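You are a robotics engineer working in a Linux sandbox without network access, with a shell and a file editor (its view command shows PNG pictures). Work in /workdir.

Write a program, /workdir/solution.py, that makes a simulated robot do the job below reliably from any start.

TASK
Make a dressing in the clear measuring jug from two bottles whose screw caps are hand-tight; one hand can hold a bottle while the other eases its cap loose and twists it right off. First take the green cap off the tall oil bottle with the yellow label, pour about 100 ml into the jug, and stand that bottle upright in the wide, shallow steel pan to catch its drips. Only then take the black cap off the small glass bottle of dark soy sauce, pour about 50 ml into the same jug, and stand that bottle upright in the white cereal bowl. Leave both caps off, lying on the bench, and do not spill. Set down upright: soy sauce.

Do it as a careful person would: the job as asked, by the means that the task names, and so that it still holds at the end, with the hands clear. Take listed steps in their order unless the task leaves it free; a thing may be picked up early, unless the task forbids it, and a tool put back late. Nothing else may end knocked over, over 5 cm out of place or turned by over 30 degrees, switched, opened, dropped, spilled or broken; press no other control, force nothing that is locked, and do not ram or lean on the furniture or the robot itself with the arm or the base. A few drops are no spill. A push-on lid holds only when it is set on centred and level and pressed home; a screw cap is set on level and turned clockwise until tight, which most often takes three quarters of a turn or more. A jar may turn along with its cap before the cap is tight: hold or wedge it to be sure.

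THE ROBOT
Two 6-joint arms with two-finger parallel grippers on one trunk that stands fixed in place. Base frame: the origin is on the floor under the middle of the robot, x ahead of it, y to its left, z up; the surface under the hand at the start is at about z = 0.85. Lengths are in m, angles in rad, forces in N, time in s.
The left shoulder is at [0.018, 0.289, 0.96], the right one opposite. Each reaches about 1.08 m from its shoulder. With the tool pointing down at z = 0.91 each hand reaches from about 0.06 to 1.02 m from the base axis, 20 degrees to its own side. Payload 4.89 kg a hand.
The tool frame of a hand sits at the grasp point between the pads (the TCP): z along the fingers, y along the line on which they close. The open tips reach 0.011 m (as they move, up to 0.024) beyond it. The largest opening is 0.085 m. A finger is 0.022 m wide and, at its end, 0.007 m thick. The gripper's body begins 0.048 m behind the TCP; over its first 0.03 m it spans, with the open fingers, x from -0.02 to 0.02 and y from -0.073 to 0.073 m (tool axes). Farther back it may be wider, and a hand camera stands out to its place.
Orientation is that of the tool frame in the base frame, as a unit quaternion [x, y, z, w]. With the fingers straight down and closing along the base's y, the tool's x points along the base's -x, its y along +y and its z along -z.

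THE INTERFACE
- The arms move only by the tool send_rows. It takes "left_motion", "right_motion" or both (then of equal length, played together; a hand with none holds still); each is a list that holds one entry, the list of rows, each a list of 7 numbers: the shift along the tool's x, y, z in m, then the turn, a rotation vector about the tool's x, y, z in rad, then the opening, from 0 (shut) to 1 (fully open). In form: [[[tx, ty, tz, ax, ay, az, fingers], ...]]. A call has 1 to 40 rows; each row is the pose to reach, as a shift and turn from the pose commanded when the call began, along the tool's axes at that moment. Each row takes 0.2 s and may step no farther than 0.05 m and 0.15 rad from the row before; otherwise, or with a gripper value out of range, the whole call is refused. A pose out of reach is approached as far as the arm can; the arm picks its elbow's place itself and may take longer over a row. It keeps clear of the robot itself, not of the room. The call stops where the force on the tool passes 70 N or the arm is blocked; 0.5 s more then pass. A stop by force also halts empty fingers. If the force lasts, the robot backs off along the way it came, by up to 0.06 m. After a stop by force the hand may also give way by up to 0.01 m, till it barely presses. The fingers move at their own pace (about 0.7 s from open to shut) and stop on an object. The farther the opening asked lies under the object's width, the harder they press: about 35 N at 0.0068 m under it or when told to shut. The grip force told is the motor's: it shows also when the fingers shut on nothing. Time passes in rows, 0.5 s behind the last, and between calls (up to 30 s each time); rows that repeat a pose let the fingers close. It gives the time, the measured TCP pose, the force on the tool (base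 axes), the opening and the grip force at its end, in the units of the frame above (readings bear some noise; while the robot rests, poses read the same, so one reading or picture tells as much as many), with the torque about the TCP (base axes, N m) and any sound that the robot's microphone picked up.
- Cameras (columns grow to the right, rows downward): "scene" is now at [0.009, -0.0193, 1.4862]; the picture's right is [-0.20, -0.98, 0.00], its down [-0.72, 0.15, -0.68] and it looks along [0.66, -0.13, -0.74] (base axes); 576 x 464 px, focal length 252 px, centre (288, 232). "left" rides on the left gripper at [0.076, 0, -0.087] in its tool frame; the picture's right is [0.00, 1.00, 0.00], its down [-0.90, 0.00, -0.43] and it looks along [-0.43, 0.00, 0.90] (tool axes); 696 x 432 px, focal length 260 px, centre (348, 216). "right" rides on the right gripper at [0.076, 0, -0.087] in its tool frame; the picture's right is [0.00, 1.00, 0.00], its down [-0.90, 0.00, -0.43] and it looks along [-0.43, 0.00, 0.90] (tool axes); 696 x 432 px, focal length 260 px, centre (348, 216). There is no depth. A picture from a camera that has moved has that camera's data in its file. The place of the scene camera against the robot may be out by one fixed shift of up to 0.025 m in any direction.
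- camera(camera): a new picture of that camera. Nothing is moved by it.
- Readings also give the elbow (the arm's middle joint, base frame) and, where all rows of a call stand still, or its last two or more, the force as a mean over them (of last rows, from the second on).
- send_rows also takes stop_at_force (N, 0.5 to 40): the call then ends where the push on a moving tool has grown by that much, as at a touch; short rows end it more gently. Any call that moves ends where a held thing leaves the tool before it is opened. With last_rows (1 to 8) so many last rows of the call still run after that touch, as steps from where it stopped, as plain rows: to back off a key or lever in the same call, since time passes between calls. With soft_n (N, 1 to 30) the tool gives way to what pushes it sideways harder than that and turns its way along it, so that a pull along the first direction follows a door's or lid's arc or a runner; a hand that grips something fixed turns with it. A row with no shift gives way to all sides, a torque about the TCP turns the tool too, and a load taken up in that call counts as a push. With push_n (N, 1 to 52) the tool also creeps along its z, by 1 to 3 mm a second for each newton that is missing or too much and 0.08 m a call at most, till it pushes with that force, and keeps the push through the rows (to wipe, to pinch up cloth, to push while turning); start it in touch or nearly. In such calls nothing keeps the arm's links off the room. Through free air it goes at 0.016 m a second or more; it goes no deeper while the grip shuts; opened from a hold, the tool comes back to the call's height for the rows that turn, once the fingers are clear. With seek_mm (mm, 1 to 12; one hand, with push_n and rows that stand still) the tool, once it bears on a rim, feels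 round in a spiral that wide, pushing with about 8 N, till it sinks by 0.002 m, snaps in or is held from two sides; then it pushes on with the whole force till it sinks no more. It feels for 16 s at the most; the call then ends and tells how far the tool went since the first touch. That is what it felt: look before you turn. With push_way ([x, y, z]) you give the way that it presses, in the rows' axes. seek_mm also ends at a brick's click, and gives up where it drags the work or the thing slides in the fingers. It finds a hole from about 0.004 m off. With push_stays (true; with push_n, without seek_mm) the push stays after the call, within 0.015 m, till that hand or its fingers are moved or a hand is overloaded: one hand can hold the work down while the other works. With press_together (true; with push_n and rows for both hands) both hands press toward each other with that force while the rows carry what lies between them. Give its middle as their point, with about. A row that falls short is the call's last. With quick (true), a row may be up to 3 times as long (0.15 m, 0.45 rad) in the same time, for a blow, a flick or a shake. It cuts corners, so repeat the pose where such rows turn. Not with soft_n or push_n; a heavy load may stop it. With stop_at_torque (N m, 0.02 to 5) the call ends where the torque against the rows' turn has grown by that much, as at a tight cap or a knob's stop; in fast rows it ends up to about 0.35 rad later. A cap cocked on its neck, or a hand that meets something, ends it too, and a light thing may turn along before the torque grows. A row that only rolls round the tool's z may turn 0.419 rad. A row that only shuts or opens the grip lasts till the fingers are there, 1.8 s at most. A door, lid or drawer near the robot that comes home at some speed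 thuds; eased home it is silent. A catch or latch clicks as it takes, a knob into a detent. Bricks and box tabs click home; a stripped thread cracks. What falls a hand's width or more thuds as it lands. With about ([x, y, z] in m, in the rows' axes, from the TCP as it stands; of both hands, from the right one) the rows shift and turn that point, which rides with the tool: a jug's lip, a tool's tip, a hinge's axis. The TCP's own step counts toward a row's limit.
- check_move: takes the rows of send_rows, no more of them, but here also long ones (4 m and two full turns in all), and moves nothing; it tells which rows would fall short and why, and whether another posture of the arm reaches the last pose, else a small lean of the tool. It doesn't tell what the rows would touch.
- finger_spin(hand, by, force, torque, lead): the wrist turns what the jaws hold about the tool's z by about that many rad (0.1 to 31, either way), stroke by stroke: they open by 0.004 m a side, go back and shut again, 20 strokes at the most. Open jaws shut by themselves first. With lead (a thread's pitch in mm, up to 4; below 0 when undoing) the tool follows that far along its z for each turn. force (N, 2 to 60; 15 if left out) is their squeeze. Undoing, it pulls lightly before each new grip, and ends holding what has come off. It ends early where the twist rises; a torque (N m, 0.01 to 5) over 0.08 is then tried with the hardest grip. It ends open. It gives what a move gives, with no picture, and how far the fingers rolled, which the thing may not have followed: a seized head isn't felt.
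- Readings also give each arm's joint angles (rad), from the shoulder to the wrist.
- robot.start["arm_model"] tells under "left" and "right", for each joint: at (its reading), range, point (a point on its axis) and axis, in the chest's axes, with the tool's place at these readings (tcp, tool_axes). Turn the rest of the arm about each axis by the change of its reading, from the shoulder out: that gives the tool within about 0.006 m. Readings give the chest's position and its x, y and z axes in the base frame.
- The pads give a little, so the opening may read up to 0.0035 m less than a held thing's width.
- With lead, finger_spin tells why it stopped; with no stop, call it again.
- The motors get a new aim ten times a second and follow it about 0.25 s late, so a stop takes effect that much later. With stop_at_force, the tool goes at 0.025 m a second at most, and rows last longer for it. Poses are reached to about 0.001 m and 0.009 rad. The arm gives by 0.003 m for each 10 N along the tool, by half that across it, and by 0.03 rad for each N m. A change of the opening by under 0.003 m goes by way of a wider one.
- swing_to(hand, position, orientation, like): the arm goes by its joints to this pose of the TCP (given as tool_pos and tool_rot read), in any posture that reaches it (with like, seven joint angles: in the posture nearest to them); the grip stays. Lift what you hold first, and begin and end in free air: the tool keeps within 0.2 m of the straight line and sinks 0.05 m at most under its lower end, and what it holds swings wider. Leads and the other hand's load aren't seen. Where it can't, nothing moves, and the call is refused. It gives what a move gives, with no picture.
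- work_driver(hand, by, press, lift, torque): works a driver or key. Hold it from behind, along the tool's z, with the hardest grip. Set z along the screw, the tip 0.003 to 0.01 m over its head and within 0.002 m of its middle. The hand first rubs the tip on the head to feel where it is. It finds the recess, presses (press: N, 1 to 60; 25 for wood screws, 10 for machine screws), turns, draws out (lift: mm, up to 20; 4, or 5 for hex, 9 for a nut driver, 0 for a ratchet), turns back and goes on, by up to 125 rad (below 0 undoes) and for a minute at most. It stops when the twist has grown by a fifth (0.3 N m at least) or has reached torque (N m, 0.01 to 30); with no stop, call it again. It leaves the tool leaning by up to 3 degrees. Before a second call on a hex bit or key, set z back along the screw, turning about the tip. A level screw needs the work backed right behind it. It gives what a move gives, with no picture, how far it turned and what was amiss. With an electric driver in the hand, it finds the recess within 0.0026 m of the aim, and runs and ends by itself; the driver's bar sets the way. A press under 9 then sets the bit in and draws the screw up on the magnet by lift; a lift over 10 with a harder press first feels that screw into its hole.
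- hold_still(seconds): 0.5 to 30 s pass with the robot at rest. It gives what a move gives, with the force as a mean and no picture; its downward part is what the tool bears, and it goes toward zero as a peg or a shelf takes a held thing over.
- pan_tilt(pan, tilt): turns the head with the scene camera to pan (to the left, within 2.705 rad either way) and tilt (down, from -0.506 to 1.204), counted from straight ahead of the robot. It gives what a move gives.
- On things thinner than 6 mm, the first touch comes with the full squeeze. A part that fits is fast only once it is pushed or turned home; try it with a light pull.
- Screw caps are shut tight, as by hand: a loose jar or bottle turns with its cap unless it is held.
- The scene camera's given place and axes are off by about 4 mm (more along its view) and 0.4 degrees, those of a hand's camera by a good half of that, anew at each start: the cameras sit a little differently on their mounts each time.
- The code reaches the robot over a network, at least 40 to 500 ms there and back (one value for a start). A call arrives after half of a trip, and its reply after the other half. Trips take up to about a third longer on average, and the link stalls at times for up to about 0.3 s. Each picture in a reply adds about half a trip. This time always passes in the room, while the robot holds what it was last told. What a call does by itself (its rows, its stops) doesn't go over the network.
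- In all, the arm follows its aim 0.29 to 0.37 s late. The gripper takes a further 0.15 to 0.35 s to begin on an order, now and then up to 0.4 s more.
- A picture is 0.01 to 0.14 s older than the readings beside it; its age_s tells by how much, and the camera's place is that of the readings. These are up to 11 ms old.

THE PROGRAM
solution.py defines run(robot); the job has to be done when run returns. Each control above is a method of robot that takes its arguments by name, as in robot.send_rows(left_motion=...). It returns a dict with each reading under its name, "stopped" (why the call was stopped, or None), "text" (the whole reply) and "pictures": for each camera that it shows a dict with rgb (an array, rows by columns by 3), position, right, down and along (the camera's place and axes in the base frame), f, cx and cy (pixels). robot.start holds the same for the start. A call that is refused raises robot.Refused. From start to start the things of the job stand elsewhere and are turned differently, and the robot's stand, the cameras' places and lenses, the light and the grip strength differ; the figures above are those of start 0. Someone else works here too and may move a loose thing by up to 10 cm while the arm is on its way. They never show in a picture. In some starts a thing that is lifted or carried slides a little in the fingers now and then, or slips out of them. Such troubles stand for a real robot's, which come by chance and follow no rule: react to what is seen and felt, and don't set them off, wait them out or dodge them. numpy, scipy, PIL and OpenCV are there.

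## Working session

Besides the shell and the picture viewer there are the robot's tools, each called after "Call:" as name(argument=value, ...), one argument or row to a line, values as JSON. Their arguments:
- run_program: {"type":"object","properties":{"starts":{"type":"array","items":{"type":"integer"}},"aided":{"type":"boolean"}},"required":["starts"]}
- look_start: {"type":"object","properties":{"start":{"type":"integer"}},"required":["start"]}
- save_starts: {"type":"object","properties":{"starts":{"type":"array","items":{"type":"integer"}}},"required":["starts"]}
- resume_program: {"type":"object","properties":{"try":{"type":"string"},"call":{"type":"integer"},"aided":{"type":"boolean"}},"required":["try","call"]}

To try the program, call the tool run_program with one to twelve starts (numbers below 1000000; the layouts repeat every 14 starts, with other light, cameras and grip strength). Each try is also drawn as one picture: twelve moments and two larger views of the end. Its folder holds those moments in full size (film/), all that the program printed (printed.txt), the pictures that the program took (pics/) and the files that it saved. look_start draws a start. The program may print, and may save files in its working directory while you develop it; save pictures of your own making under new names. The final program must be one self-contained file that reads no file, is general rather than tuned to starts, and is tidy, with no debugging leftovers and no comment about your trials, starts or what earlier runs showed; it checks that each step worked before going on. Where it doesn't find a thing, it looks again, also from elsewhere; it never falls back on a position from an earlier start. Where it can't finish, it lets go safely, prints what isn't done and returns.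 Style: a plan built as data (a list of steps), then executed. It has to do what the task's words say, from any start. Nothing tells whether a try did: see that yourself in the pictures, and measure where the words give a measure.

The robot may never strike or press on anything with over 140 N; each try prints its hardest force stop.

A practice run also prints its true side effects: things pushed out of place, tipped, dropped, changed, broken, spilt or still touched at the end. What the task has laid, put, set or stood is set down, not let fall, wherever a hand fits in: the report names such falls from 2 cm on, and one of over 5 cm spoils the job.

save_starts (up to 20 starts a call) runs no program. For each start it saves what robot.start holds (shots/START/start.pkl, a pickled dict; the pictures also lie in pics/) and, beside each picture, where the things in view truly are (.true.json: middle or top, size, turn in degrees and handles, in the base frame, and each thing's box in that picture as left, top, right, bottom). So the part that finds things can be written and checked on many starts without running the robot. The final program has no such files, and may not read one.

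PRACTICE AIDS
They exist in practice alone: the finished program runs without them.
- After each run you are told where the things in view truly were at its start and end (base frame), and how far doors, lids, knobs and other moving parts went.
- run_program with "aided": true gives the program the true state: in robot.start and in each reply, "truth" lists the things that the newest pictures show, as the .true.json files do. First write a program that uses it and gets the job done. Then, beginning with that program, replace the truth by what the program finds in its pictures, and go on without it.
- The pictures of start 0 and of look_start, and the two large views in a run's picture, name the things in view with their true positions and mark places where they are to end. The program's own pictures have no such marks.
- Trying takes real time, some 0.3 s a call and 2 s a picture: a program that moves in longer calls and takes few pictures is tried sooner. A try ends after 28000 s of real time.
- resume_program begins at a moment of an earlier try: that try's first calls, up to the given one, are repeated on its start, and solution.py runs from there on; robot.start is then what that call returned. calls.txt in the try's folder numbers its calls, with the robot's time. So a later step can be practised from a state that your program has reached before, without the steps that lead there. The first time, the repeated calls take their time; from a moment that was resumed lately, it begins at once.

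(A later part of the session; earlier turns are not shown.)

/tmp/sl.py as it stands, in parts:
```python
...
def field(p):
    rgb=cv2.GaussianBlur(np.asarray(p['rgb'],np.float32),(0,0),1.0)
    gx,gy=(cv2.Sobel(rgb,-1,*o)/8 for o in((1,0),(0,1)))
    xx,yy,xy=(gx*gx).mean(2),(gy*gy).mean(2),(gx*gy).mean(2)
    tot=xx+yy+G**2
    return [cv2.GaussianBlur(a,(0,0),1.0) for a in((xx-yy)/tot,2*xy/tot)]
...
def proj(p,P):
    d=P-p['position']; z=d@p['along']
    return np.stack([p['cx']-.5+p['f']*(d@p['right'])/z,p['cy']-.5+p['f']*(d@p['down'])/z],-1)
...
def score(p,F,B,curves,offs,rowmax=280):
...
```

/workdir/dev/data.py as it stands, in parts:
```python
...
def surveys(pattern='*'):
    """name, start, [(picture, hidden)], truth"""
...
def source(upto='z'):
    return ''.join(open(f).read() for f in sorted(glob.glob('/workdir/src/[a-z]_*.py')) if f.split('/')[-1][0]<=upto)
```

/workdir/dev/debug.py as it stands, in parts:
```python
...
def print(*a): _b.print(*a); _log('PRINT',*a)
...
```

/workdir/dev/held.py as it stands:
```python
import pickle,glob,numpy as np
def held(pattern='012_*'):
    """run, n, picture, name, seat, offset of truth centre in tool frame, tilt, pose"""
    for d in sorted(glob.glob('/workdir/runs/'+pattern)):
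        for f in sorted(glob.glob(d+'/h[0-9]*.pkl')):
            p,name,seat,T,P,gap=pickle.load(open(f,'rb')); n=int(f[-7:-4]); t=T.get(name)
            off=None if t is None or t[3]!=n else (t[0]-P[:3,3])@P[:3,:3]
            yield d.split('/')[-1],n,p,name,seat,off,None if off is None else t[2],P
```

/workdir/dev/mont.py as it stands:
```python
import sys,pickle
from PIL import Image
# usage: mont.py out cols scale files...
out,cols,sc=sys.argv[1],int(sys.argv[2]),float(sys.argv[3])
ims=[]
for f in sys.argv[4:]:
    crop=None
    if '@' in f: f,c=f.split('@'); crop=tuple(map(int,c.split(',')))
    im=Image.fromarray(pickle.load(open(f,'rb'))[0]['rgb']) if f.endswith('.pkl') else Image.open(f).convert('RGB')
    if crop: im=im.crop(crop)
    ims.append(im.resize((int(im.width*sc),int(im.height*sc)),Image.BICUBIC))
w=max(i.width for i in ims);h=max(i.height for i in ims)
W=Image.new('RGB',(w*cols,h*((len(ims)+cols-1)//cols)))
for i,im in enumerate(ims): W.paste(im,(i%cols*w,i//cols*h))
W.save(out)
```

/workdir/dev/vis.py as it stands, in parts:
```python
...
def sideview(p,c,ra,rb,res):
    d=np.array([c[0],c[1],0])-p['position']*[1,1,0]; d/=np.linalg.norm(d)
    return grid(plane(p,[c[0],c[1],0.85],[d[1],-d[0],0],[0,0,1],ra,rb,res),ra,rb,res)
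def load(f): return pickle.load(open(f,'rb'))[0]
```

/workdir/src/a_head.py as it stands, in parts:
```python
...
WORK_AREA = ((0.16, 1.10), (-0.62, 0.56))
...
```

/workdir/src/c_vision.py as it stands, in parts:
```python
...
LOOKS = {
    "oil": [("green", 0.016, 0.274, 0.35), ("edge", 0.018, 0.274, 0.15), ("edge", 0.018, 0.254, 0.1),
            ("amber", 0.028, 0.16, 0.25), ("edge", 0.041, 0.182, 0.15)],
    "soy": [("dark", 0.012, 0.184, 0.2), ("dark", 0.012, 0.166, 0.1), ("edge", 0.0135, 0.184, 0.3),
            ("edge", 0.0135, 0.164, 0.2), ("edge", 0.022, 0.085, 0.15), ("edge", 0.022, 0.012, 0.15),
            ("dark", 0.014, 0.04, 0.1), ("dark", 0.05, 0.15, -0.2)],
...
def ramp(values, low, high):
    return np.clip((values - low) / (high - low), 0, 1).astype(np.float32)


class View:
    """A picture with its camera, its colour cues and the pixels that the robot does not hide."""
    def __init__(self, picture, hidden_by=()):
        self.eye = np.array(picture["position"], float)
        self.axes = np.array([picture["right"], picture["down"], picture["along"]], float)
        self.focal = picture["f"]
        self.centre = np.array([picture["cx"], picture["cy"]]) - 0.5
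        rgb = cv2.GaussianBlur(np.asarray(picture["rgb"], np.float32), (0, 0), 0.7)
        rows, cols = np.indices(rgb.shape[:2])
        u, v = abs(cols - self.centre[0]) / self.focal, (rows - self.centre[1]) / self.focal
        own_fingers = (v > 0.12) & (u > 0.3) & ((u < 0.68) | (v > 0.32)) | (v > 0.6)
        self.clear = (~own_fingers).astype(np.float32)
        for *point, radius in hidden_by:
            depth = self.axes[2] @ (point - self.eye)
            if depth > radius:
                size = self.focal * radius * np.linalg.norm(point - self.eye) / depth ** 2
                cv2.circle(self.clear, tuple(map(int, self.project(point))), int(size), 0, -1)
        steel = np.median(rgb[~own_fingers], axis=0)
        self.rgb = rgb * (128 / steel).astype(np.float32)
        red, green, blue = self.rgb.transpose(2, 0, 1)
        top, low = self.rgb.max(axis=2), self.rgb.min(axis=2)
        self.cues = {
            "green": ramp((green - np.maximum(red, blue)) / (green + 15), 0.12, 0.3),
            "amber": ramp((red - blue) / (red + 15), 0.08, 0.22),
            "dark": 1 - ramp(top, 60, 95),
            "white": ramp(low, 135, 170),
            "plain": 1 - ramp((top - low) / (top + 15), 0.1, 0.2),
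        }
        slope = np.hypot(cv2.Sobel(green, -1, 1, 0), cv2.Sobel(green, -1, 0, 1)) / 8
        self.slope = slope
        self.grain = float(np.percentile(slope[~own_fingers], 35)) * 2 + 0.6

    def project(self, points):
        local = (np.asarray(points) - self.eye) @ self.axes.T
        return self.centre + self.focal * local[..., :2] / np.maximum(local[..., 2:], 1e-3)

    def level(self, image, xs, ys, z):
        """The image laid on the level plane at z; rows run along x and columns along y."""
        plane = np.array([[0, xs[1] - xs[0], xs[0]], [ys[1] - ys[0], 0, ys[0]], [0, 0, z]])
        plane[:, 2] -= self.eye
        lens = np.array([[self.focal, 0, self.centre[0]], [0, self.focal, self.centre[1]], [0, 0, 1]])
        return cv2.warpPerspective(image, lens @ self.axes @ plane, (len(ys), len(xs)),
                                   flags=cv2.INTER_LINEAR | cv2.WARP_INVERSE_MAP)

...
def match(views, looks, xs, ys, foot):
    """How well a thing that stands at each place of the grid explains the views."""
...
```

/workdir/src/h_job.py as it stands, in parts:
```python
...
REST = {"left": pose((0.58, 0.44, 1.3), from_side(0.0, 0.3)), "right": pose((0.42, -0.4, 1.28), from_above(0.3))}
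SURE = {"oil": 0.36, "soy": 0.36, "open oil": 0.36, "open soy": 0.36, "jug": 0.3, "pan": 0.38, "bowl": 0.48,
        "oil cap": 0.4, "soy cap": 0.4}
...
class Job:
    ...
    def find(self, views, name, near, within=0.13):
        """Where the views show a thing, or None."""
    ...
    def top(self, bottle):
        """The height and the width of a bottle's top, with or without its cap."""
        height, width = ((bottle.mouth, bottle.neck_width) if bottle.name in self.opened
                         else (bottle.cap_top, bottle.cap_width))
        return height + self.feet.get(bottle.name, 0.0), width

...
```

```bash
cd /workdir && cat > /tmp/sl4.py <<'E'
exec(open('/tmp/sl.py').read())
import collections
name=sys.argv[1]
H=[r for r in held() if r[3]==name]
if name=='oil':
    curves=[([(-30,32,174),(-26,34.5,182),(-25,33,191),(-21.5,28.8,202),(-19,22.8,214),(-7,19,226),(6,15,238)],1)]; nom=.018; rm=290
else:
    curves=[([(-13.5,0,164),(-12.5,5,164),(-9.5,9.5,164)],1),([(-13.5,0,168),(-12.5,5,168),(-9.5,9.5,168)],1),([(-2,11,160),(-2,11,135),(-3,19,112),(-5,22,95)],1)]; nom=.006; rm=300
offs=np.array([(dx,dy,-dz) for dx in eval(sys.argv[2]) for dy in np.arange(-3,3.1,.5) for dz in np.arange(-4,48,1.)])*1e-3
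res=collections.defaultdict(list); t=time.time()
for r in H:
    B=r[7]@r[4]; sc=score(r[2],field(r[2]),B,curves,offs,rm); i=sc.argmax(); true=(nom-r[5][0])*1000
    other=sc[abs(offs[:,2]-offs[i,2])>.007].max()
    res[(r[0][-2:],round(true/4)*4)].append((-offs[i,2]*1000-true,sc[i],sc[i]-other,B[2,2]>.9,r[1]))
print((time.time()-t)/len(H))
for k,v in res.items():
    v=np.array(v); print(k,'up',v[v[:,3]>0,0].round().astype(int),'tilted',np.percentile(v[v[:,3]==0,0],[0,50,100]).round() if (v[:,3]==0).any() else '', 'score',v[:,1].min().round(2),np.median(v[:,1]).round(2),'margin',v[:,2].min().round(2))
E
python3 /tmp/sl4.py oil "(0,)"; python3 /tmp/sl4.py oil "(-2,0,2)";  python3 /tmp/sl4.py soy "(-3,0,3,6)"
```

```text
0.05319731892937442
('14', 0) up [5 1 7 5 6] tilted  score 0.35 0.4 margin 0.1
('15', 0) up [ 5 -2  0] tilted [-3. -3. -1.] score 0.36 0.54 margin 0.01
('15', 8) up [-4 -3 -3 -3] tilted  score 0.58 0.68 margin 0.29
('16', 0) up [1 1 3] tilted [-1.  0.  3.] score 0.47 0.51 margin 0.12
('16', 4) up [0 0 0 0] tilted  score 0.45 0.6 margin 0.19
('17', 0) up [ 1  1  1  0  1 -2  1] tilted [-3. -2.  1.] score 0.37 0.43 margin 0.15
('18', 0) up [-4 -3 -2 -4 -3 -3 -2] tilted [-5. -4. -2.] score 0.36 0.42 margin 0.12
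('19', 0) up [-2 -3 -2 -3  0  0 -2] tilted [-3. -1.  0.] score 0.39 0.46 margin 0.15
('20', 0) up [5] tilted  score 0.3 0.3 margin 0.08
('20', 32) up [10  6  5 14 14 15] tilted [3. 4. 9.] score 0.47 0.51 margin 0.05
('21', 0) up [3 4 2 5 6 5 8] tilted [4. 5. 8.] score 0.32 0.45 margin 0.05
('22', 0) up [-2 -2 -3 -2 -1 -2 -2 -2] tilted [-4. -3. -2.] score 0.52 0.72 margin 0.24
('23', 0) up [3 3 5 4] tilted [2. 3. 4.] score 0.5 0.53 margin 0.19
('23', 4) up [1 3] tilted  score 0.51 0.53 margin 0.21
('24', 0) up [2 2 2 2] tilted [1. 2. 3.] score 0.47 0.66 margin 0.13
('24', 4) up [1 1 2] tilted  score 0.62 0.65 margin 0.3
('25', 0) up [ 0 -2 -1  1  0 -1  0] tilted [-4. -3. -1.] score 0.34 0.41 margin 0.11
0.09252893093020417
('14', 0) up [3 3 3 2 4] tilted  score 0.47 0.53 margin 0.16
('15', 0) up [-2 -4 -4] tilted [-5. -4. -2.] score 0.54 0.59 margin 0.21
('15', 8) up [-4 -3 -3 -3] tilted  score 0.58 0.68 margin 0.29
('16', 0) up [1 1 3] tilted [1. 2. 3.] score 0.54 0.58 margin 0.17
('16', 4) up [2 2 1 2] tilted  score 0.54 0.64 margin 0.24
('17', 0) up [0 1 0 0 0 0 2] tilted [-2.  1.  2.] score 0.42 0.48 margin 0.15
('18', 0) up [-3 -4 -3 -4 -4 -4 -3] tilted [-5. -3. -2.] score 0.44 0.51 margin 0.11
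('19', 0) up [-2 -1  0  0 -1 -1  0] tilted [-3. -1.  1.] score 0.43 0.53 margin 0.19
('20', 0) up [8] tilted  score 0.35 0.35 margin 0.14
('20', 32) up [ 7  6  5 14  6 15] tilted [2. 3. 5.] score 0.47 0.57 margin 0.0
('21', 0) up [6 5 6 6 4 4 5] tilted [2. 3. 5.] score 0.4 0.66 margin 0.11
('22', 0) up [-4 -4 -5 -2 -3 -2 -3 -4] tilted [-4. -3. -2.] score 0.58 0.72 margin 0.29
('23', 0) up [3 3 5 4] tilted [4. 5. 5.] score 0.5 0.64 margin 0.2
('23', 4) up [3 4] tilted  score 0.62 0.63 margin 0.31
('24', 0) up [2 0 0 0] tilted [1. 2. 3.] score 0.53 0.66 margin 0.19
('24', 4) up [1 1 2] tilted  score 0.62 0.65 margin 0.3
('25', 0) up [-2 -2 -2 -1 -2 -1 -2] tilted [-4. -1.  0.] score 0.42 0.47 margin 0.14
0.21640260087931815
('15', 0) up [-2 -2] tilted  score 0.55 0.62 margin 0.47
('15', 8) up [-3  1] tilted [-3. -1.  1.] score 0.74 0.8 margin 0.13
('15', 12) up [-1  1  0] tilted  score 0.77 0.78 margin 0.24
('17', 0) up [1 0 1 0 1 1 1] tilted [-1.  0.  2.] score 0.68 0.72 margin 0.34
('18', 0) up [ 0  0 -1 -1  0 -1 -1] tilted [-3. -2. -1.] score 0.61 0.71 margin 0.35
('19', 0) up [ 0 -1 -2 -2 -2 -1 -1] tilted [-4. -3. -2.] score 0.69 0.75 margin 0.59
('20', 0) up [7 8 6 7 6 6 7] tilted [4. 5. 6.] score 0.57 0.67 margin 0.24
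('22', 0) up [-1 -1 -2 -1 -1 -1 -1] tilted [-3. -1. -1.] score 0.66 0.74 margin 0.58
('23', 0) up [7 6 5 7 7 7 7] tilted [3. 6. 7.] score 0.68 0.75 margin 0.32
('24', 0) up [2 3 2 2 4 2 3] tilted [1. 2. 3.] score 0.7 0.78 margin 0.42
('25', 0) up [ 1 -1  0  0 -1  1] tilted [-2. -1.  1.] score 0.67 0.72 margin 0.44
```

```bash
cd /workdir && grep -h "locate jug" runs/012_start15/log.txt runs/012_start24/log.txt | cut -c1-60; R=runs/012_start; ls ${R}15/v*.pkl | tail -18 | tr '\n' ' '
```

```text
  21.5 #18    locate jug 6 [ 0.501 -0.306] 0.43 err [-0.6 -0
 166.1 #81    locate jug 1 [ 0.501 -0.305] 0.55 err [-0.6  1
 171.9 #86    locate jug 1 [ 0.5   -0.306] 0.32 err [-1.6 -0
 176.7 #91    locate jug 1 [ 0.5   -0.305] 0.32 err [-1.6  1
 184.3 #96    locate jug 1 [ 0.497 -0.302] 0.32 err [-4.6  4
 478.1 #216    locate jug 1 [ 0.5   -0.303] 0.50 err [-1.6  
 485.4 #221    locate jug 1 [ 0.501 -0.306] 0.40 err [-0.6 -
 494.3 #226    locate jug 1 [ 0.502 -0.306] 0.39 err [ 0.4 -
 501.0 #229    locate jug 1 [ 0.502 -0.306] 0.37 err [ 0.4 -
  23.3 #18    locate jug 6 [ 0.466 -0.162] 0.42 err [2.  0.6
 223.4 #103    locate jug 1 [ 0.466 -0.162] 0.55 err [2.  0.
 230.5 #108    locate jug 1 [ 0.464 -0.16 ] 0.37 err [0.  2.
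 236.1 #113    locate jug 1 [ 0.464 -0.16 ] 0.37 err [0.  2.
 244.7 #118    locate jug 1 [ 0.464 -0.159] 0.37 err [0.  3.
 591.3 #259    locate jug 1 [ 0.466 -0.162] 0.38 err [2.  0.
 600.1 #264    locate jug 1 [ 0.461 -0.158] 0.43 err [-3.   
 607.4 #269    locate jug 1 [ 0.462 -0.159] 0.35 err [-2.   
 617.0 #274    locate jug 1 [ 0.461 -0.158] 0.35 err [-3.   
runs/012_start15/v154.pkl runs/012_start15/v159.pkl runs/012_start15/v171.pkl runs/012_start15/v176.pkl runs/012_start15/v179.pkl runs/012_start15/v183.pkl runs/012_start15/v202.pkl runs/012_start15/v213.pkl runs/012_start15/v216.pkl runs/012_start15/v221.pkl runs/012_start15/v226.pkl runs/012_start15/v229.pkl runs/012_start15/v322.pkl runs/012_start15/v326.pkl runs/012_start15/v331.pkl runs/012_start15/v343.pkl runs/012_start15/v346.pkl runs/012_start15/v350.pkl 
```

```bash
cd /workdir && R=runs/012_start; C=@228,60,468,260; python3 dev/mont.py m.png 3 2.3 ${R}15/v086.pkl$C ${R}15/v221.pkl$C ${R}15/v216.pkl$C ${R}24/v108.pkl$C ${R}24/v264.pkl$C ${R}24/v259.pkl$C
```

```text
(no output)
```

View /workdir/m.png

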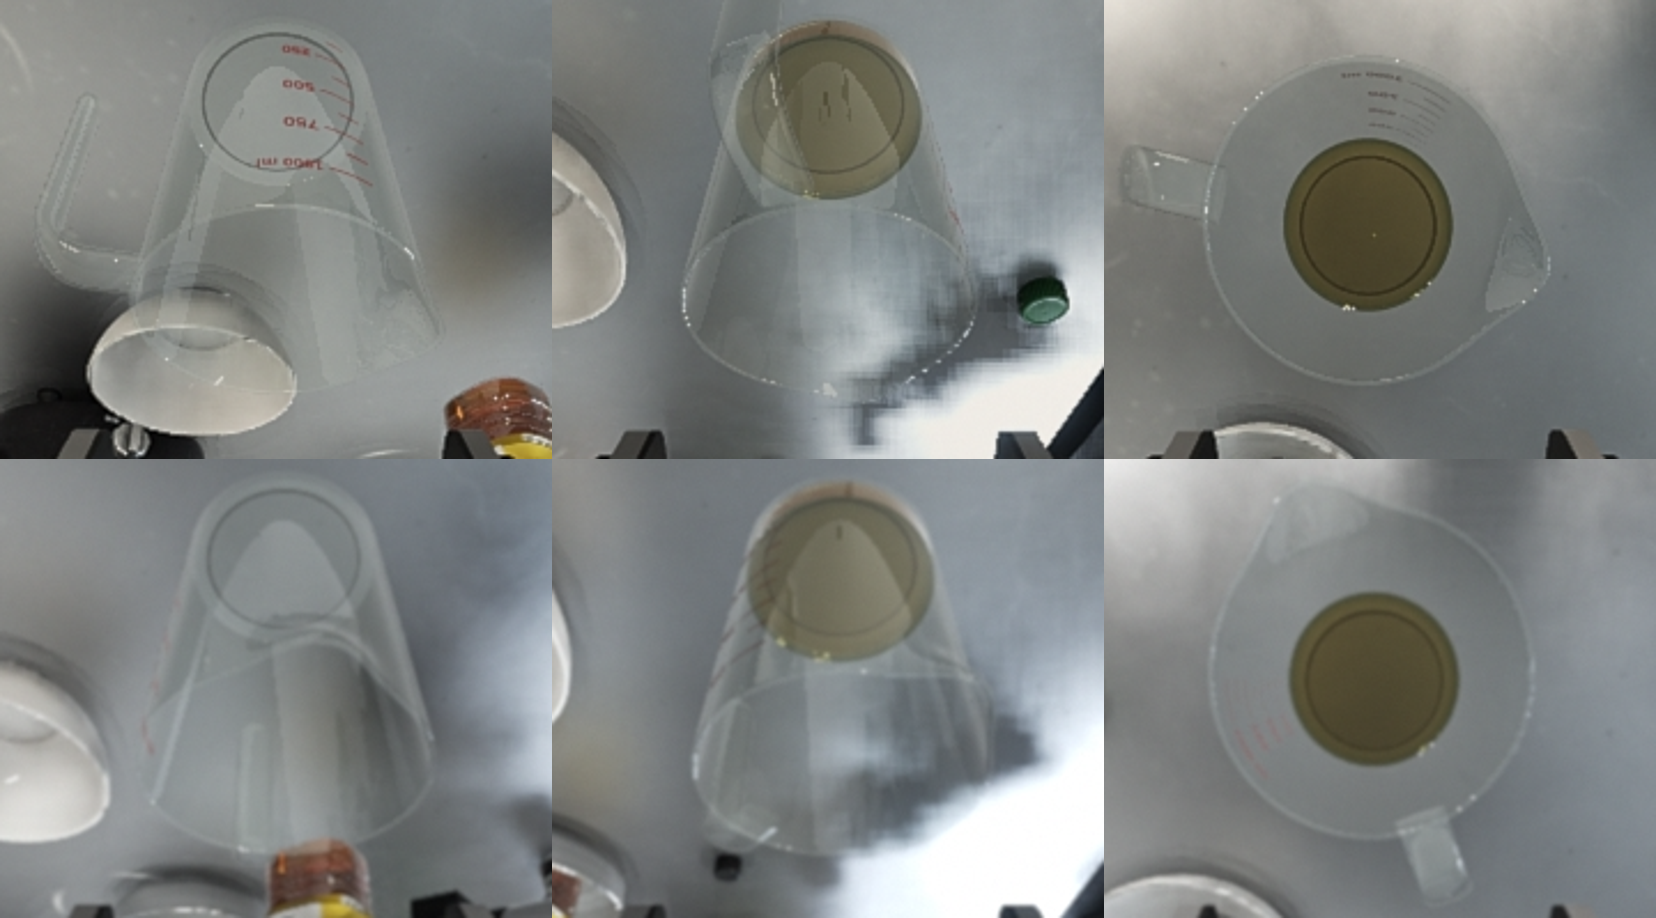

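```bash
cd /workdir && cat > dev/level.py <<'E'
"""volume in the jug from the pictures of a run: fits foot ring and liquid surface"""
import sys,glob,pickle,re; sys.path.insert(0,'/workdir/dev')
import numpy as np,cv2,vis
from scipy.optimize import minimize
A=np.linspace(0,2*np.pi,120,endpoint=False); U=np.c_[np.cos(A),np.sin(A),0*A]
def samp(p,im,P):
    uv=(vis.proj(p,P)-.5).astype('f'); return cv2.remap(im,uv[...,0],uv[...,1],cv2.INTER_LINEAR)
def fit(p,c):
    rgb=cv2.GaussianBlur(p['rgb'].astype('f'),(0,0),.6); st=np.median(rgb[:260].reshape(-1,3),0); rgb=rgb*128/st.astype('f')
    g=rgb[...,1].copy(); yel=(rgb[...,1]-rgb[...,2])/(rgb[...,1]+15)
    def ring(x):
        v=samp(p,g,np.array([x[0],x[1],.8505])+np.array([.043,.041,.045])[:,None,None]*U); return np.clip(v[0]-(v[1]+v[2])/2,-12,3).mean()
    x=min(([c[0]+a,c[1]+b] for a in np.arange(-.008,.0081,.001) for b in np.arange(-.008,.0081,.001)),key=ring)
    x=minimize(ring,x,method='Nelder-Mead',options=dict(initial_simplex=[x,np.add(x,[5e-4,0]),np.add(x,[0,5e-4])],xatol=2e-5)).x
    away=(U[:,:2]@(x-p['position'][:2]))/np.linalg.norm(x-p['position'][:2])
    def surf(q):
        v=samp(p,yel,np.array([x[0],x[1],.85+q[0]])+np.array([q[1]-.001,q[1]+.001])[:,None,None]*U); return -(v[0]-v[1])[away>-.1].mean()
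    q=min(([h,r] for h in np.arange(.006,.034,.001) for r in np.arange(.045,.053,.0005)),key=surf)
    q=minimize(surf,q,method='Nelder-Mead',options=dict(initial_simplex=[q,np.add(q,[5e-4,0]),np.add(q,[0,3e-4])],xatol=2e-5))
    return x,q.x,-q.fun,-ring(x)
if __name__=='__main__':
  for d in sorted(glob.glob('/workdir/runs/'+sys.argv[1])):
    L=open(d+'/log.txt').read(); pours=[(int(m[1]),int(m[2])) for m in re.finditer(r'#(\d+) PRINT poured about (\d+)',L)]
    jugs=[(int(m[1]),np.array(m[2].split(),float)) for m in re.finditer(r'#(\d+)\s+locate jug \d \[(.*?)\]',L)]
    out={}
    for f in sorted(glob.glob(d+'/v[0-9]*.pkl')):
        n=int(f.split('/v')[-1][:-4]); k=sum(n>a for a,_ in pours)
        if not k: continue
        p,hid,T=pickle.load(open(f,'rb')); c=[j for a,j in jugs if a<=n][-1]; e=np.array([*c,.87])-p['position']; uv=vis.proj(p,[*c,.87]); sl=np.degrees(np.arctan2(np.hypot(*e[:2]),-e[2]))
        if sl<20 or np.linalg.norm(e)>.55 or not(50<uv[0]<646 and 40<uv[1]<225): continue
        x,q,s,rs=fit(p,c)
        if s>.06 and rs>1.5: out.setdefault(k,[]).append('%.1f/%.1f'%tuple(q*1000))
    print(d[-7:],[b for _,b in pours],out)
E
python3 dev/level.py '012_*'
```

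```text
start14 [] {}
start15 [98, 50] {2: ['28.1/43.9', '16.6/52.8']}
start16 [99] {}
start17 [96, 49] {1: ['19.8/47.1'], 2: ['20.7/45.4', '12.2/53.7', '20.6/48.9', '23.1/46.3']}
start18 [96, 49] {2: ['22.1/45.1', '22.0/45.9', '28.1/43.7', '21.6/44.7']}
start19 [98, 47] {2: ['25.3/48.9', '25.6/44.3']}
start20 [102, 50] {2: ['13.8/53.1']}
start21 [98] {1: ['15.6/49.4', '15.6/49.4', '15.5/49.3', '15.8/49.4']}
start22 [97, 50] {2: ['23.8/45.9', '13.8/51.9', '19.1/48.3']}
start23 [102, 50] {1: ['18.0/49.0'], 2: ['22.2/47.4', '42.0/33.1']}
start24 [110, 48] {2: ['21.4/45.0', '11.5/53.5', '25.9/45.0', '14.1/51.9']}
start25 [99, 47] {1: ['8.8/53.3', '16.0/50.0'], 2: ['25.9/43.8', '26.3/43.7', '21.8/44.7']}
```

```bash
cd /workdir && python3 - <<'E'
import re
s=open('dev/level.py').read()
a=s.index('    def surf(q)'); b=s.index("if __name__")
s=s[:a]+'''    def prof(hs,sel):
        out=[]
        for h in hs:
            r=R0+.057*h; v=samp(p,yel,np.array([x[0],x[1],.85+h])+np.array([r-.0008,r+.0008])[:,None,None]*U); out.append((v[0]-v[1])[sel].mean())
        return np.array(out)
    hs=np.arange(.006,.034,.0001); t=cv2.GaussianBlur(prof(hs,away>.5),(0,0),3).ravel()
    h0=np.arange(-.004,.01,.0001); b=cv2.GaussianBlur(prof(h0,away<-.5),(0,0),3).ravel()
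    return x,np.array([hs[t.argmax()],h0[b.argmax()]]),t.max(),-ring(x)
R0=.0483
'''+s[b:].replace('s>.06 and rs>1.5','s>.02').replace('40<uv[1]<225','40<uv[1]<235').replace("'%.1f/%.1f'%tuple(q*1000)","'%.1f-%.1f(%d)'%(*(q*1000),sl)")
open('dev/level.py','w').write(s)
E
python3 dev/level.py '012_*'
```

```text
start14 [] {}
start15 [98, 50] {1: ['15.3-3.5(34)', '11.0--4.0(35)', '11.0--4.0(35)'], 2: ['20.9-6.0(32)', '21.0-5.5(31)']}
start16 [99] {}
start17 [96, 49] {1: ['15.4-6.6(38)', '17.9-9.0(46)', '11.0--4.0(34)', '11.5--4.0(34)', '11.2--4.0(34)'], 2: ['13.4--4.0(26)', '19.3--2.3(25)', '19.8-1.2(35)', '19.0-1.9(35)']}
start18 [96, 49] {1: ['11.7--4.0(34)', '11.5--4.0(34)', '11.8--4.0(34)'], 2: ['15.8--4.0(29)', '16.7--4.0(29)', '20.9-3.2(33)', '13.7--4.0(28)']}
start19 [98, 47] {1: ['14.0--3.4(34)', '14.7--3.4(34)', '14.4--3.7(34)'], 2: ['24.3-8.0(37)', '18.3--4.0(30)']}
start20 [102, 50] {1: ['15.1--4.0(34)', '14.1--4.0(34)', '13.9--4.0(34)'], 2: ['18.6--2.9(23)']}
start21 [98] {1: ['15.8-6.2(44)', '15.8-8.3(41)', '15.7-8.2(41)', '15.7-7.9(41)', '16.0-8.0(41)']}
start22 [97, 50] {1: ['13.0--4.0(35)', '13.3--4.0(34)', '13.4--4.0(35)'], 2: ['18.1--4.0(27)', '17.3-9.9(34)', '17.5-9.9(32)']}
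start23 [102, 50] {1: ['17.5-9.9(36)', '12.8--3.1(34)', '13.0--4.0(35)', '12.5--4.0(34)'], 2: ['19.6-9.9(34)', '24.4-9.9(38)']}
start24 [110, 48] {1: ['17.4-9.6(42)', '12.0--4.0(35)', '12.0--4.0(34)', '11.8--4.0(35)'], 2: ['14.2--4.0(26)', '18.3--2.6(25)', '20.6-2.7(38)', '17.5--0.7(30)']}
start25 [99, 47] {1: ['14.8-8.6(23)', '16.8-9.9(31)', '12.4--4.0(35)', '12.6--4.0(35)', '12.4--4.0(34)'], 2: ['19.3--0.8(36)', '19.5-1.2(34)', '16.2--1.7(35)']}
```

```bash
cd /workdir && cat > /tmp/js.py <<'E'
import sys; sys.path.insert(0,'/workdir/dev')
import glob,pickle,re,numpy as np,vis,cv2
from PIL import Image
ims=[]
for d in sorted(glob.glob('/workdir/runs/012_*')):
    L=open(d+'/log.txt').read(); pours=[(int(m[1]),int(m[2])) for m in re.finditer(r'#(\d+) PRINT poured about (\d+)',L)]
    best={}
    for f in sorted(glob.glob(d+'/h[0-9]*.pkl')):
        n=int(f[-7:-4]); k=sum(n>a for a,_ in pours); p,name,seat,T,P,gap=pickle.load(open(f,'rb'))
        if not k or (P@seat)[2,2]<.9: continue
        c=T['jug'][0][:2]; e=np.array([*c,.865])-p['position']; uv=vis.proj(p,[*c,.865]); sl=np.degrees(np.arctan2(np.hypot(*e[:2]),-e[2]))
        if e@p['along']>0 and (25<uv[0]<280 or 416<uv[0]<670) and uv[1]<285 and sl>best.get(k,[0])[0]: best[k]=(sl,n,p,c,np.linalg.norm(e))
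    for k,(sl,n,p,c,dist) in best.items():
        print(d[-2:],k,n,'slant %.0f dist %.2f'%(sl,dist),pours)
        e=np.array([*c,0])-p['position']*np.array([1,1,0]); e/=np.linalg.norm(e)
        im=vis.sideview(p,c-e[:2]*.049,(-.07,.07),(-.02,.1),.00035); cv2.putText(im,f'{d[-2:]} {k}',(300,20),0,.6,(255,255,0)); ims.append(im)
while len(ims)%4: ims.append(ims[0]*0)
Image.fromarray(np.vstack([np.hstack(ims[i:i+4]) for i in range(0,len(ims),4)])).save('/workdir/m.png')
E
python3 /tmp/js.py
```

```text
17 1 210 slant 66 dist 0.40 [(148, 96), (334, 49)]
17 2 340 slant 56 dist 0.29 [(148, 96), (334, 49)]
24 2 367 slant 54 dist 0.28 [(178, 110), (361, 48)]
25 2 371 slant 65 dist 0.38 [(157, 99), (367, 47)]
```

View /workdir/m.png

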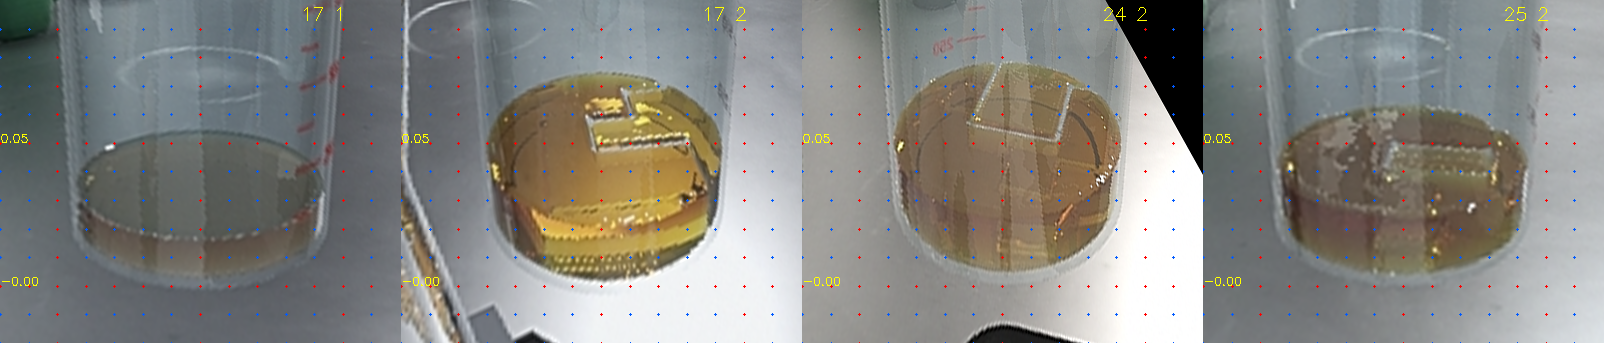

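```bash
cd /workdir && cat > dev/samples.py <<'E'
"""labelled views from aided runs"""
import sys,glob,pickle,re,numpy as np
sys.path.insert(0,'/workdir/dev'); import data,vis
HT={'oil':.27,'soy':.18,'open oil':.27,'open soy':.18,'jug':.145,'pan':.047,'bowl':.066,'oil cap':.02,'soy cap':.02}
def samples(name,patterns=('012_*','013_*','014_*'),far=.8):
    key=name.replace('open ','').replace(' ',''); base=key[:3]
    for pat in patterns:
      for d in sorted(glob.glob('/workdir/runs/'+pat)):
        L=open(d+'/log.txt').read()
        for f in sorted(glob.glob(d+'/v[0-9]*.pkl')):
            n=int(f.split('/v')[-1][:-4]); p,hid,T=pickle.load(open(f,'rb')); t=T.get(key)
            if t is None or t[3]!=n or (t[2] or 0)>8: continue
            c=t[0]; foot=0.0; hid=np.reshape(hid,(-1,4))
            if base in('oil','soy') and key==base:
                cap=T.get(base+'cap'); off=len(re.findall('come off',L[:max(0,L.find(' #%d '%n))]))>(base=='soy')
                if off!=name.startswith('open'): continue
                foot=c[2]-.85-(.136 if base=='oil' else .091)
                if foot>.012: continue
                if len(hid) and np.linalg.norm(hid[:,:3]-c,axis=1).min()<.06: continue
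                foot=max(0,round(foot/.004)*.004)
            if 'cap' in key and c[2]>.863: continue
            if name in('pan','bowl'):
                b=T.get('oil' if name=='pan' else 'soy')
                if b is not None and np.linalg.norm(b[0][:2]-c[:2])<.04 and b[0][2]<(.995 if name=='pan' else .955): continue
            pts=np.array([[*c[:2],.85],[*c[:2],.85+HT[name]]]); e=pts-p['position']
            if (e@p['along']).min()<.05 or np.linalg.norm(e[0])>far: continue
            uv=vis.proj(p,pts)
            if uv[:,0].min()<25 or uv[:,0].max()>670 or uv[:,1].min()<12: continue
            yield d[-11:].replace('_start','/'),n,p,hid,c[:2].copy(),foot,T
E
cat > /tmp/s1.py <<'E'
import sys; sys.path.insert(0,'/workdir/dev')
from samples import *; exec(data.source('c'))
from PIL import Image
ims=[]
for name,want in(('soy',[('012/16',203),('012/16',185),('012/20',200),('012/22',241),('012/17',172)]),('open oil',None),('open soy',None)):
    S=list(samples(name,far=.5)); print(name,len(S)); 
    S=[s for s in S if (s[0],s[1]) in want]+S[5::23] if want else S[::max(1,len(S)//7)]
    for d,n,p,hid,c,foot,T in S[:7]:
        u,v=vis.proj(p,[*c,.85+HT[name]*.75]).astype(int); im=np.array(Image.fromarray(p['rgb']).crop((u-60,v-70,u+60,v+70)).resize((240,280),Image.BICUBIC)); cv2.putText(im,f'{d} {n}',(2,12),0,.45,(255,255,0)); ims.append(im)
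    while len(ims)%7: ims.append(ims[0]*0)
Image.fromarray(np.vstack([np.hstack(ims[i:i+7]) for i in range(0,len(ims),7)])).save('/workdir/m.png')
E
python3 /tmp/s1.py
```

```text
soy 48
open oil 31
open soy 34
```

View /workdir/m.png

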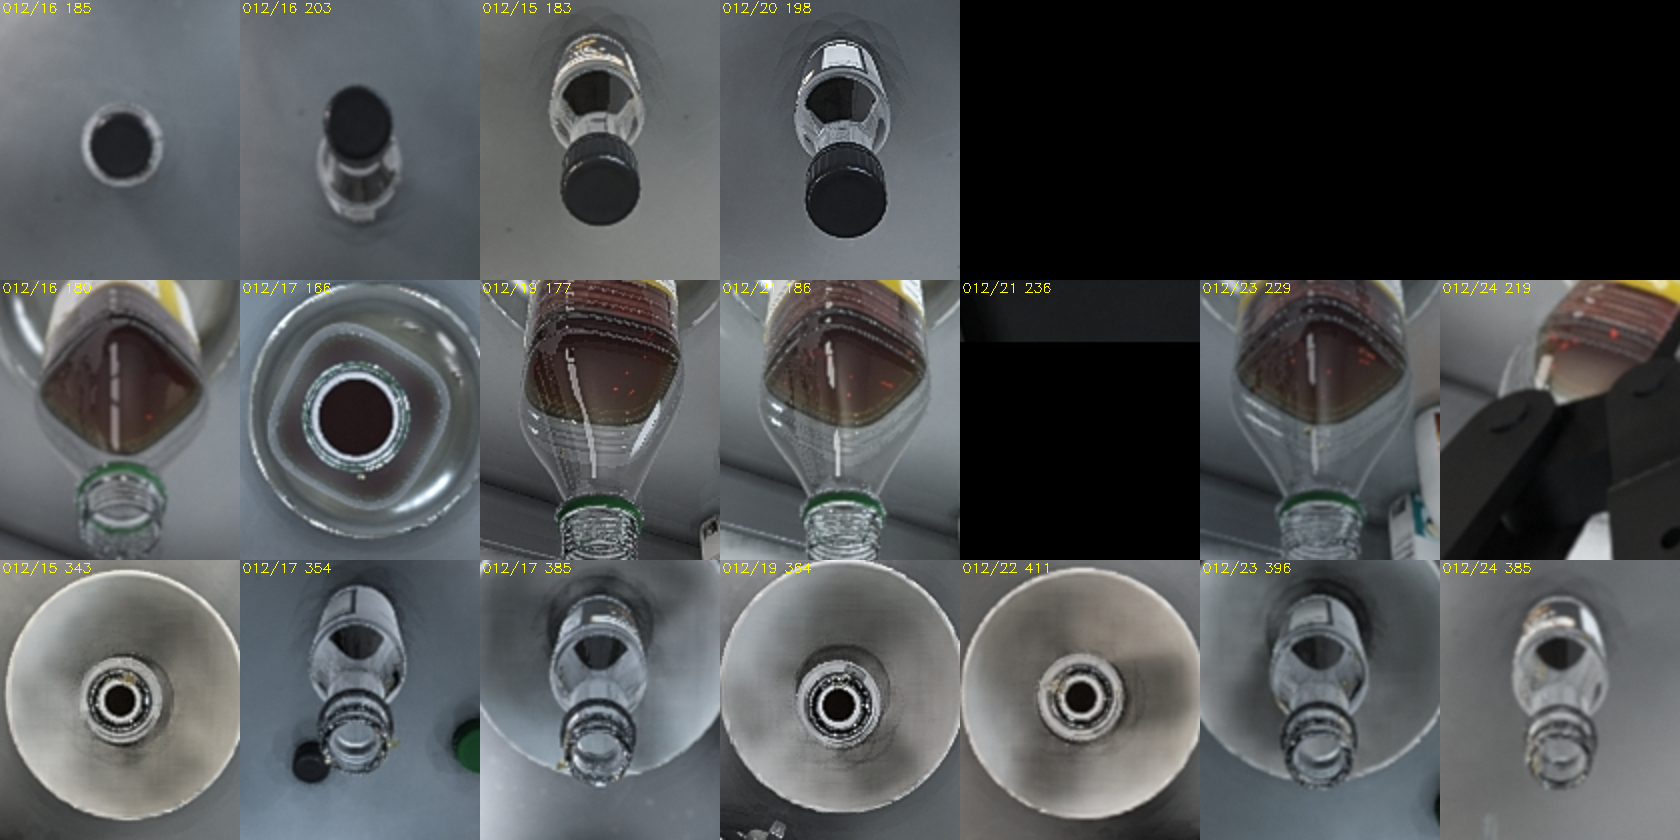

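```bash
cd /workdir && free -g | head -2 && python3 - <<'E'
s=open('src/c_vision.py').read()
s=s.replace('''            "dark": 1 - ramp(top, 60, 95),
''','''            "dark": 1 - ramp(top, 60, 95),
            "black": 1 - ramp(top / (cv2.medianBlur(top.clip(0, 255).astype(np.uint8), 121) + 1.0), 0.45, 0.75),
''')
open('src/c_vision.py','w').write(s)
E
cat > dev/train.py <<'E'
import sys,time; sys.path.insert(0,'/workdir/dev')
from samples import *; exec(data.source('c'))
from scipy.optimize import linprog
from scipy import sparse
cv2.setNumThreads(1)
E_=lambda *a:[('edge',r,h) for r,h in a]
D_=lambda cues,*a:[(c,r,h) for c in cues.split() for r,h in a]
CAND={
'soy':E_((.0135,.184),(.0135,.164),(.011,.14),(.022,.085),(.022,.012),(.022,.05),(.018,.11))+D_('dark black',(.012,.184),(.012,.166),(.014,.04),(.024,.178),(.05,.15),(.03,.02))+D_('amber green plain white',(.035,.17),(.04,.02)),
'oil':E_((.018,.274),(.018,.254),(.041,.182),(.041,.132),(.041,.056))+D_('green',(.016,.274),(.016,.258),(.04,.27))+D_('amber',(.028,.16),(.03,.1),(.07,.12))+D_('dark plain white',(.028,.16),(.07,.12)),
'open oil':E_((.014,.273),(.011,.273),(.017,.253),(.0135,.24),(.041,.132),(.041,.16),(.041,.056),(.041,.182))+D_('green',(.018,.252),(.011,.252),(.04,.25))+D_('amber dark black',(.028,.16),(.03,.1),(.07,.12),(.01,.273))+D_('plain white',(.028,.16),(.07,.12)),
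'open soy':E_((.0105,.183),(.0075,.183),(.0135,.168),(.0135,.163),(.011,.14),(.022,.085),(.022,.012),(.022,.05),(.018,.11))+D_('dark black',(.014,.166),(.007,.183),(.014,.02),(.024,.178),(.05,.15),(.03,.02))+D_('amber green plain white',(.035,.17),(.04,.02)),
'jug':E_((.043,0),(.051,.003),(.049,.016),(.058,.145),(.055,.1),(.053,.05))+D_('dark black white green plain',(.05,.14),(.045,.01))+D_('amber',(.05,.14)),
'pan':E_((.09,.047),(.094,.047),(.086,.022),(.07,.003),(.08,.008))+D_('dark black white green plain amber',(.06,.01),(.085,.045)),
'bowl':E_((.076,.066),(.036,.01),(.065,.035))+D_('dark black white green plain amber',(.065,.06),(.03,.01))+D_('white',(.1,.06)),
'oil cap':E_((.018,.016),(.018,.002))+D_('green',(.016,.014),(.03,.014),(.045,.014))+D_('dark black white plain',(.016,.014),(.045,.014)),
'soy cap':E_((.014,.016),(.014,.002))+D_('dark black',(.012,.014),(.022,.014),(.035,.014))+D_('green amber white plain',(.012,.014),(.035,.014)),
}
RAD={'oil':.056,'soy':.034,'jug':.072,'pan':.104,'bowl':.087}
def maps(views,feats,box,foot):
    xs,ys=(np.arange(a-.1,b+.1,.002) for a,b in box)
    M=np.stack([cv2.GaussianBlur(match(views,[(*f,1.)],xs,ys,.85+foot),(0,0),.5)[50:-50,50:-50] for f in feats],-1)
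    return M,xs[50:-50],ys[50:-50]
def build(name,feats):
    out=[]
    def add(tag,views,box,foot,c,others):
        M,xs,ys=maps(views,feats,box,foot); d=np.hypot(xs[:,None]-c[0],ys-c[1]); neg=d>.025
        for o,r in others: neg&=np.hypot(xs[:,None]-o[0],ys-o[1])>r
        XY=np.stack(np.broadcast_arrays(xs[:,None]-c[0],ys-c[1]),-1)
        out.append((tag,M[d<.008],XY[d<.008],M[neg].astype(np.float16),XY[neg].astype(np.float16)))
    S=list(samples(name,far=.75 if name in('pan','open oil') else .62)); kept=0
    for d,n,p,hid,c,foot,T in S:
        v=View(p,hid); r=max(.02,RAD.get(name.replace('open ',''),.02)-.01); a=np.linspace(0,6.28,16)
        pts=np.concatenate([np.c_[c[0]+r*np.cos(a),c[1]+r*np.sin(a),np.full(16,.85+h)] for h in(0,HT[name])]); uv=v.project(pts).astype('f')
        if cv2.remap(v.clear,uv[None,:,0],uv[None,:,1],cv2.INTER_NEAREST).mean()<.8: continue
        if n<20 and (n+int(d[-2:]))%2: continue
        if len(S)>200 and n%2: continue
        add(f'{d}#{n}',[v],[(x-.2,x+.2) for x in c],foot,c,[(T[k][0],r) for k,r in RAD.items() if k in T and k!=name.replace('open ','') and not foot])
    if name in RAD:
        order=['oil','bowl','soy','pan','jug']
        for nm,s,V,T in data.surveys():
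            if nm[:3] in('012','013') or s>7 or s==2:
                add('S'+nm,[View(*x) for x in V],WORK_AREA,0,T[name],[(T[k],RAD[k]) for k in order[:order.index(name)]])
    return out
def evaluate(D,w):
    return np.array([((P@w).max(),(N@w.astype(np.float32)).max(),np.linalg.norm(X[(P@w).argmax()])) for _,P,X,N,_ in D])
def solve(D,feats,w,active,cuts,lam=.15,hi=.6,lo=.25):
    k=len(feats); n=len(D)
    for it in range(14):
        rows=[];rhs=[];idx=[]; new=0
        for i,(tag,P,X,N,_) in enumerate(D):
            s=N@w.astype(np.float32); j=s.argmax()
            if j not in cuts[i] and s[j]>lo-.1: cuts[i].add(j); new+=s[j]>lo+.01
            rows.append(-P[(P@w).argmax()]); rhs.append(-hi); idx.append(i)
            for j in cuts[i]: rows.append(N[j].astype(float)); rhs.append(lo); idx.append(n+i)
        A=np.array(rows); Sl=sparse.csr_matrix((-np.ones(len(idx)),(range(len(idx)),idx)),(len(idx),2*n))
        # slack is paid twice: a little from the margin on, much more when it nears the threshold
        Aall=sparse.vstack([sparse.hstack([A,-A,Sl,0*Sl]),sparse.hstack([A,-A,0*Sl,Sl])]); b=np.r_[rhs,np.array(rhs)+.12]
        bounds=[(0,1.2*a) for a in active]+[(0,0 if f[0]=='edge' else 1.2*a) for f,a in zip(feats,active)]+[(0,None)]*4*n
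        r=linprog(np.r_[[lam]*2*k,[30/n]*2*n,[150/n]*2*n],A_ub=Aall,b_ub=b,bounds=bounds); w=r.x[:k]-r.x[k:2*k]
        if it>1 and not new: break
    return w,r.fun
def show(tag,D,w):
    e=evaluate(D,w); print(tag,'true',np.percentile(e[:,0],[0,3,10,50]).round(2),'false',np.percentile(e[:,1],[50,90,97,100]).round(2),'wrong',(e[:,1]>e[:,0]).sum(),'err',(np.percentile(e[:,2],[50,90])*1000).round(1),
      'low',[(D[i][0],round(e[i,0],2)) for i in e[:,0].argsort()[:3]],'high',[(D[i][0],round(float(e[i,1]),2)) for i in (-e[:,1]).argsort()[:3]],flush=True)
if __name__=='__main__':
  for name in sys.argv[1:]:
    feats=list(CAND[name]); feats+=[l[:3] for l in LOOKS[name] if l[:3] not in feats]
    t=time.time(); D=build(name,feats); w=np.array([dict((l[:3],l[3]) for l in LOOKS[name]).get(f,0) for f in feats],float)
    print('==',name,len(D),'%.0fs'%(time.time()-t)); show('old',D,w)
    cuts=[set() for _ in D]; act=np.ones(len(feats)); w,c=solve(D,feats,w,act,cuts); show('full %.2f'%c,D,w)
    while True:
        act=(abs(w)>.02)*1.
        if act.sum()<=(4 if 'cap' in name else 8): break
        act[np.where(act>0,abs(w),9).argmin()]=0; w,c=solve(D,feats,w*act,act,cuts)
    w=(w*act).round(2); show('pruned %.2f'%c,D,w); print(repr(name)+':',[(*f,float(x)) for f,x in zip(feats,w) if x],flush=True)
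E
(python3 dev/train.py soy "open soy" "soy cap" bowl jug > /tmp/tr1.txt 2>&1 &) ; timeout 560 python3 dev/train.py "open oil" pan "oil cap" oil > /tmp/tr2.txt 2>&1; cat /tmp/tr1.txt /tmp/tr2.txt | sed 's/np.float64//g'
```

```text
               total        used        free      shared  buff/cache   available
Mem:               3           0           2           0           1           3
== soy 80 442s
old true [0.34 0.43 0.47 0.61] false [0.36 0.45 0.49 0.58] wrong 3 err [2.2 4.5] low [('012/23#62', (0.34)), ('012/24#64', (0.42)), ('S012_start15', (0.43))] high [('012/16#217', 0.58), ('012/23#252', 0.51), ('012/18#48', 0.49)]
full 1.36 true [0.47 0.53 0.6  0.8 ] false [0.14 0.27 0.35 0.37] wrong 0 err [2.8 4.5] low [('S011_start11', (0.47)), ('012/21#22', (0.5)), ('S012_start25', (0.53))] high [('012/24#6', 0.37), ('012/17#192', 0.36), ('012/20#40', 0.35)]
pruned 2.17 true [0.41 0.46 0.54 0.69] false [0.25 0.35 0.37 0.44] wrong 0 err [2.5 4.5] low [('S011_start11', (0.41)), ('S012_start25', (0.46)), ('S011_start13', (0.46))] high [('012/24#6', 0.44), ('012/17#192', 0.38), ('012/22#6', 0.37)]
'soy': [('edge', 0.0135, 0.184, 0.42), ('edge', 0.0135, 0.164, 0.43), ('edge', 0.022, 0.085, 0.39), ('edge', 0.022, 0.012, 0.33), ('edge', 0.022, 0.05, 0.33), ('dark', 0.012, 0.166, 0.34), ('amber', 0.035, 0.17, -0.76), ('plain', 0.035, 0.17, -0.39)]
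== open oil 14 46s
old true [0.25 0.28 0.31 0.38] false [0.4  0.53 0.55 0.56] wrong 6 err [2.4 4.5] low [('012/23#205', (0.25)), ('012/25#198', (0.31)), ('012/23#209', (0.31))] high [('012/19#177', 0.56), ('012/23#229', 0.54), ('012/24#198', 0.5)]
full 0.45 true [0.6 0.6 0.6 0.7] false [0.25 0.25 0.25 0.25] wrong 0 err [2.8 6.1] low [('012/23#205', (0.6)), ('012/19#177', (0.6)), ('012/25#198', (0.6))] high [('012/16#180', 0.25), ('012/19#177', 0.25), ('012/21#186', 0.25)]
pruned 0.58 true [0.58 0.59 0.6  0.71] false [0.22 0.25 0.27 0.29] wrong 0 err [4.5 6.9] low [('012/23#205', (0.58)), ('012/25#222', (0.6)), ('012/25#198', (0.61))] high [('012/23#229', 0.29), ('012/25#222', 0.25), ('012/19#177', 0.25)]
'open oil': [('edge', 0.011, 0.273, 0.21), ('edge', 0.017, 0.253, 0.74), ('edge', 0.041, 0.132, 0.16), ('edge', 0.041, 0.16, 0.63), ('edge', 0.041, 0.056, 0.44), ('black', 0.028, 0.16, 0.25), ('black', 0.03, 0.1, 0.12), ('plain', 0.07, 0.12, -0.55)]
== pan 85 258s
old true [0.35 0.43 0.47 0.61] false [0.48 0.54 0.57 0.58] wrong 2 err [5.4 7.2] low [('012/24#113', (0.35)), ('012/24#118', (0.35)), ('S012_start15', (0.43))] high [('012/24#64', 0.58), ('012/19#48', 0.57), ('012/14#43', 0.57)]
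full 7.22 true [0.22 0.39 0.46 0.56] false [0.32 0.39 0.42 0.52] wrong 2 err [4.5 7.2] low [('012/24#118', (0.22)), ('012/24#113', (0.25)), ('S012_start23', (0.39))] high [('012/23#202', 0.52), ('012/23#205', 0.43), ('012/18#18', 0.43)]
pruned 7.24 true [0.21 0.39 0.46 0.56] false [0.33 0.39 0.42 0.51] wrong 2 err [4.5 7.2] low [('012/24#118', (0.21)), ('012/24#113', (0.25)), ('S012_start23', (0.39))] high [('012/23#202', 0.51), ('012/23#205', 0.43), ('012/18#18', 0.42)]
'pan': [('edge', 0.094, 0.047, 0.74), ('edge', 0.07, 0.003, 0.41), ('dark', 0.085, 0.045, -1.2), ('black', 0.085, 0.045, -1.2), ('white', 0.06, 0.01, 0.2), ('green', 0.085, 0.045, 0.34), ('amber', 0.06, 0.01, 0.23), ('white', 0.06, 0.03, -0.34)]
== oil cap 119 214s
old true [0.14 0.22 0.45 0.76] false [0.2  0.35 0.46 0.48] wrong 4 err [4.  5.7] low [('012/23#297', (0.14)), ('012/23#302', (0.17)), ('012/23#305', (0.19))] high [('012/17#235', 0.48), ('012/17#238', 0.48), ('012/15#179', 0.48)]
full 2.08 true [0.29 0.42 0.6  0.79] false [0.21 0.3  0.34 0.37] wrong 0 err [2.8 4.5] low [('012/23#297', (0.29)), ('012/23#302', (0.31)), ('012/23#305', (0.34))] high [('012/15#179', 0.37), ('012/24#259', 0.37), ('012/24#100', 0.36)]
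```

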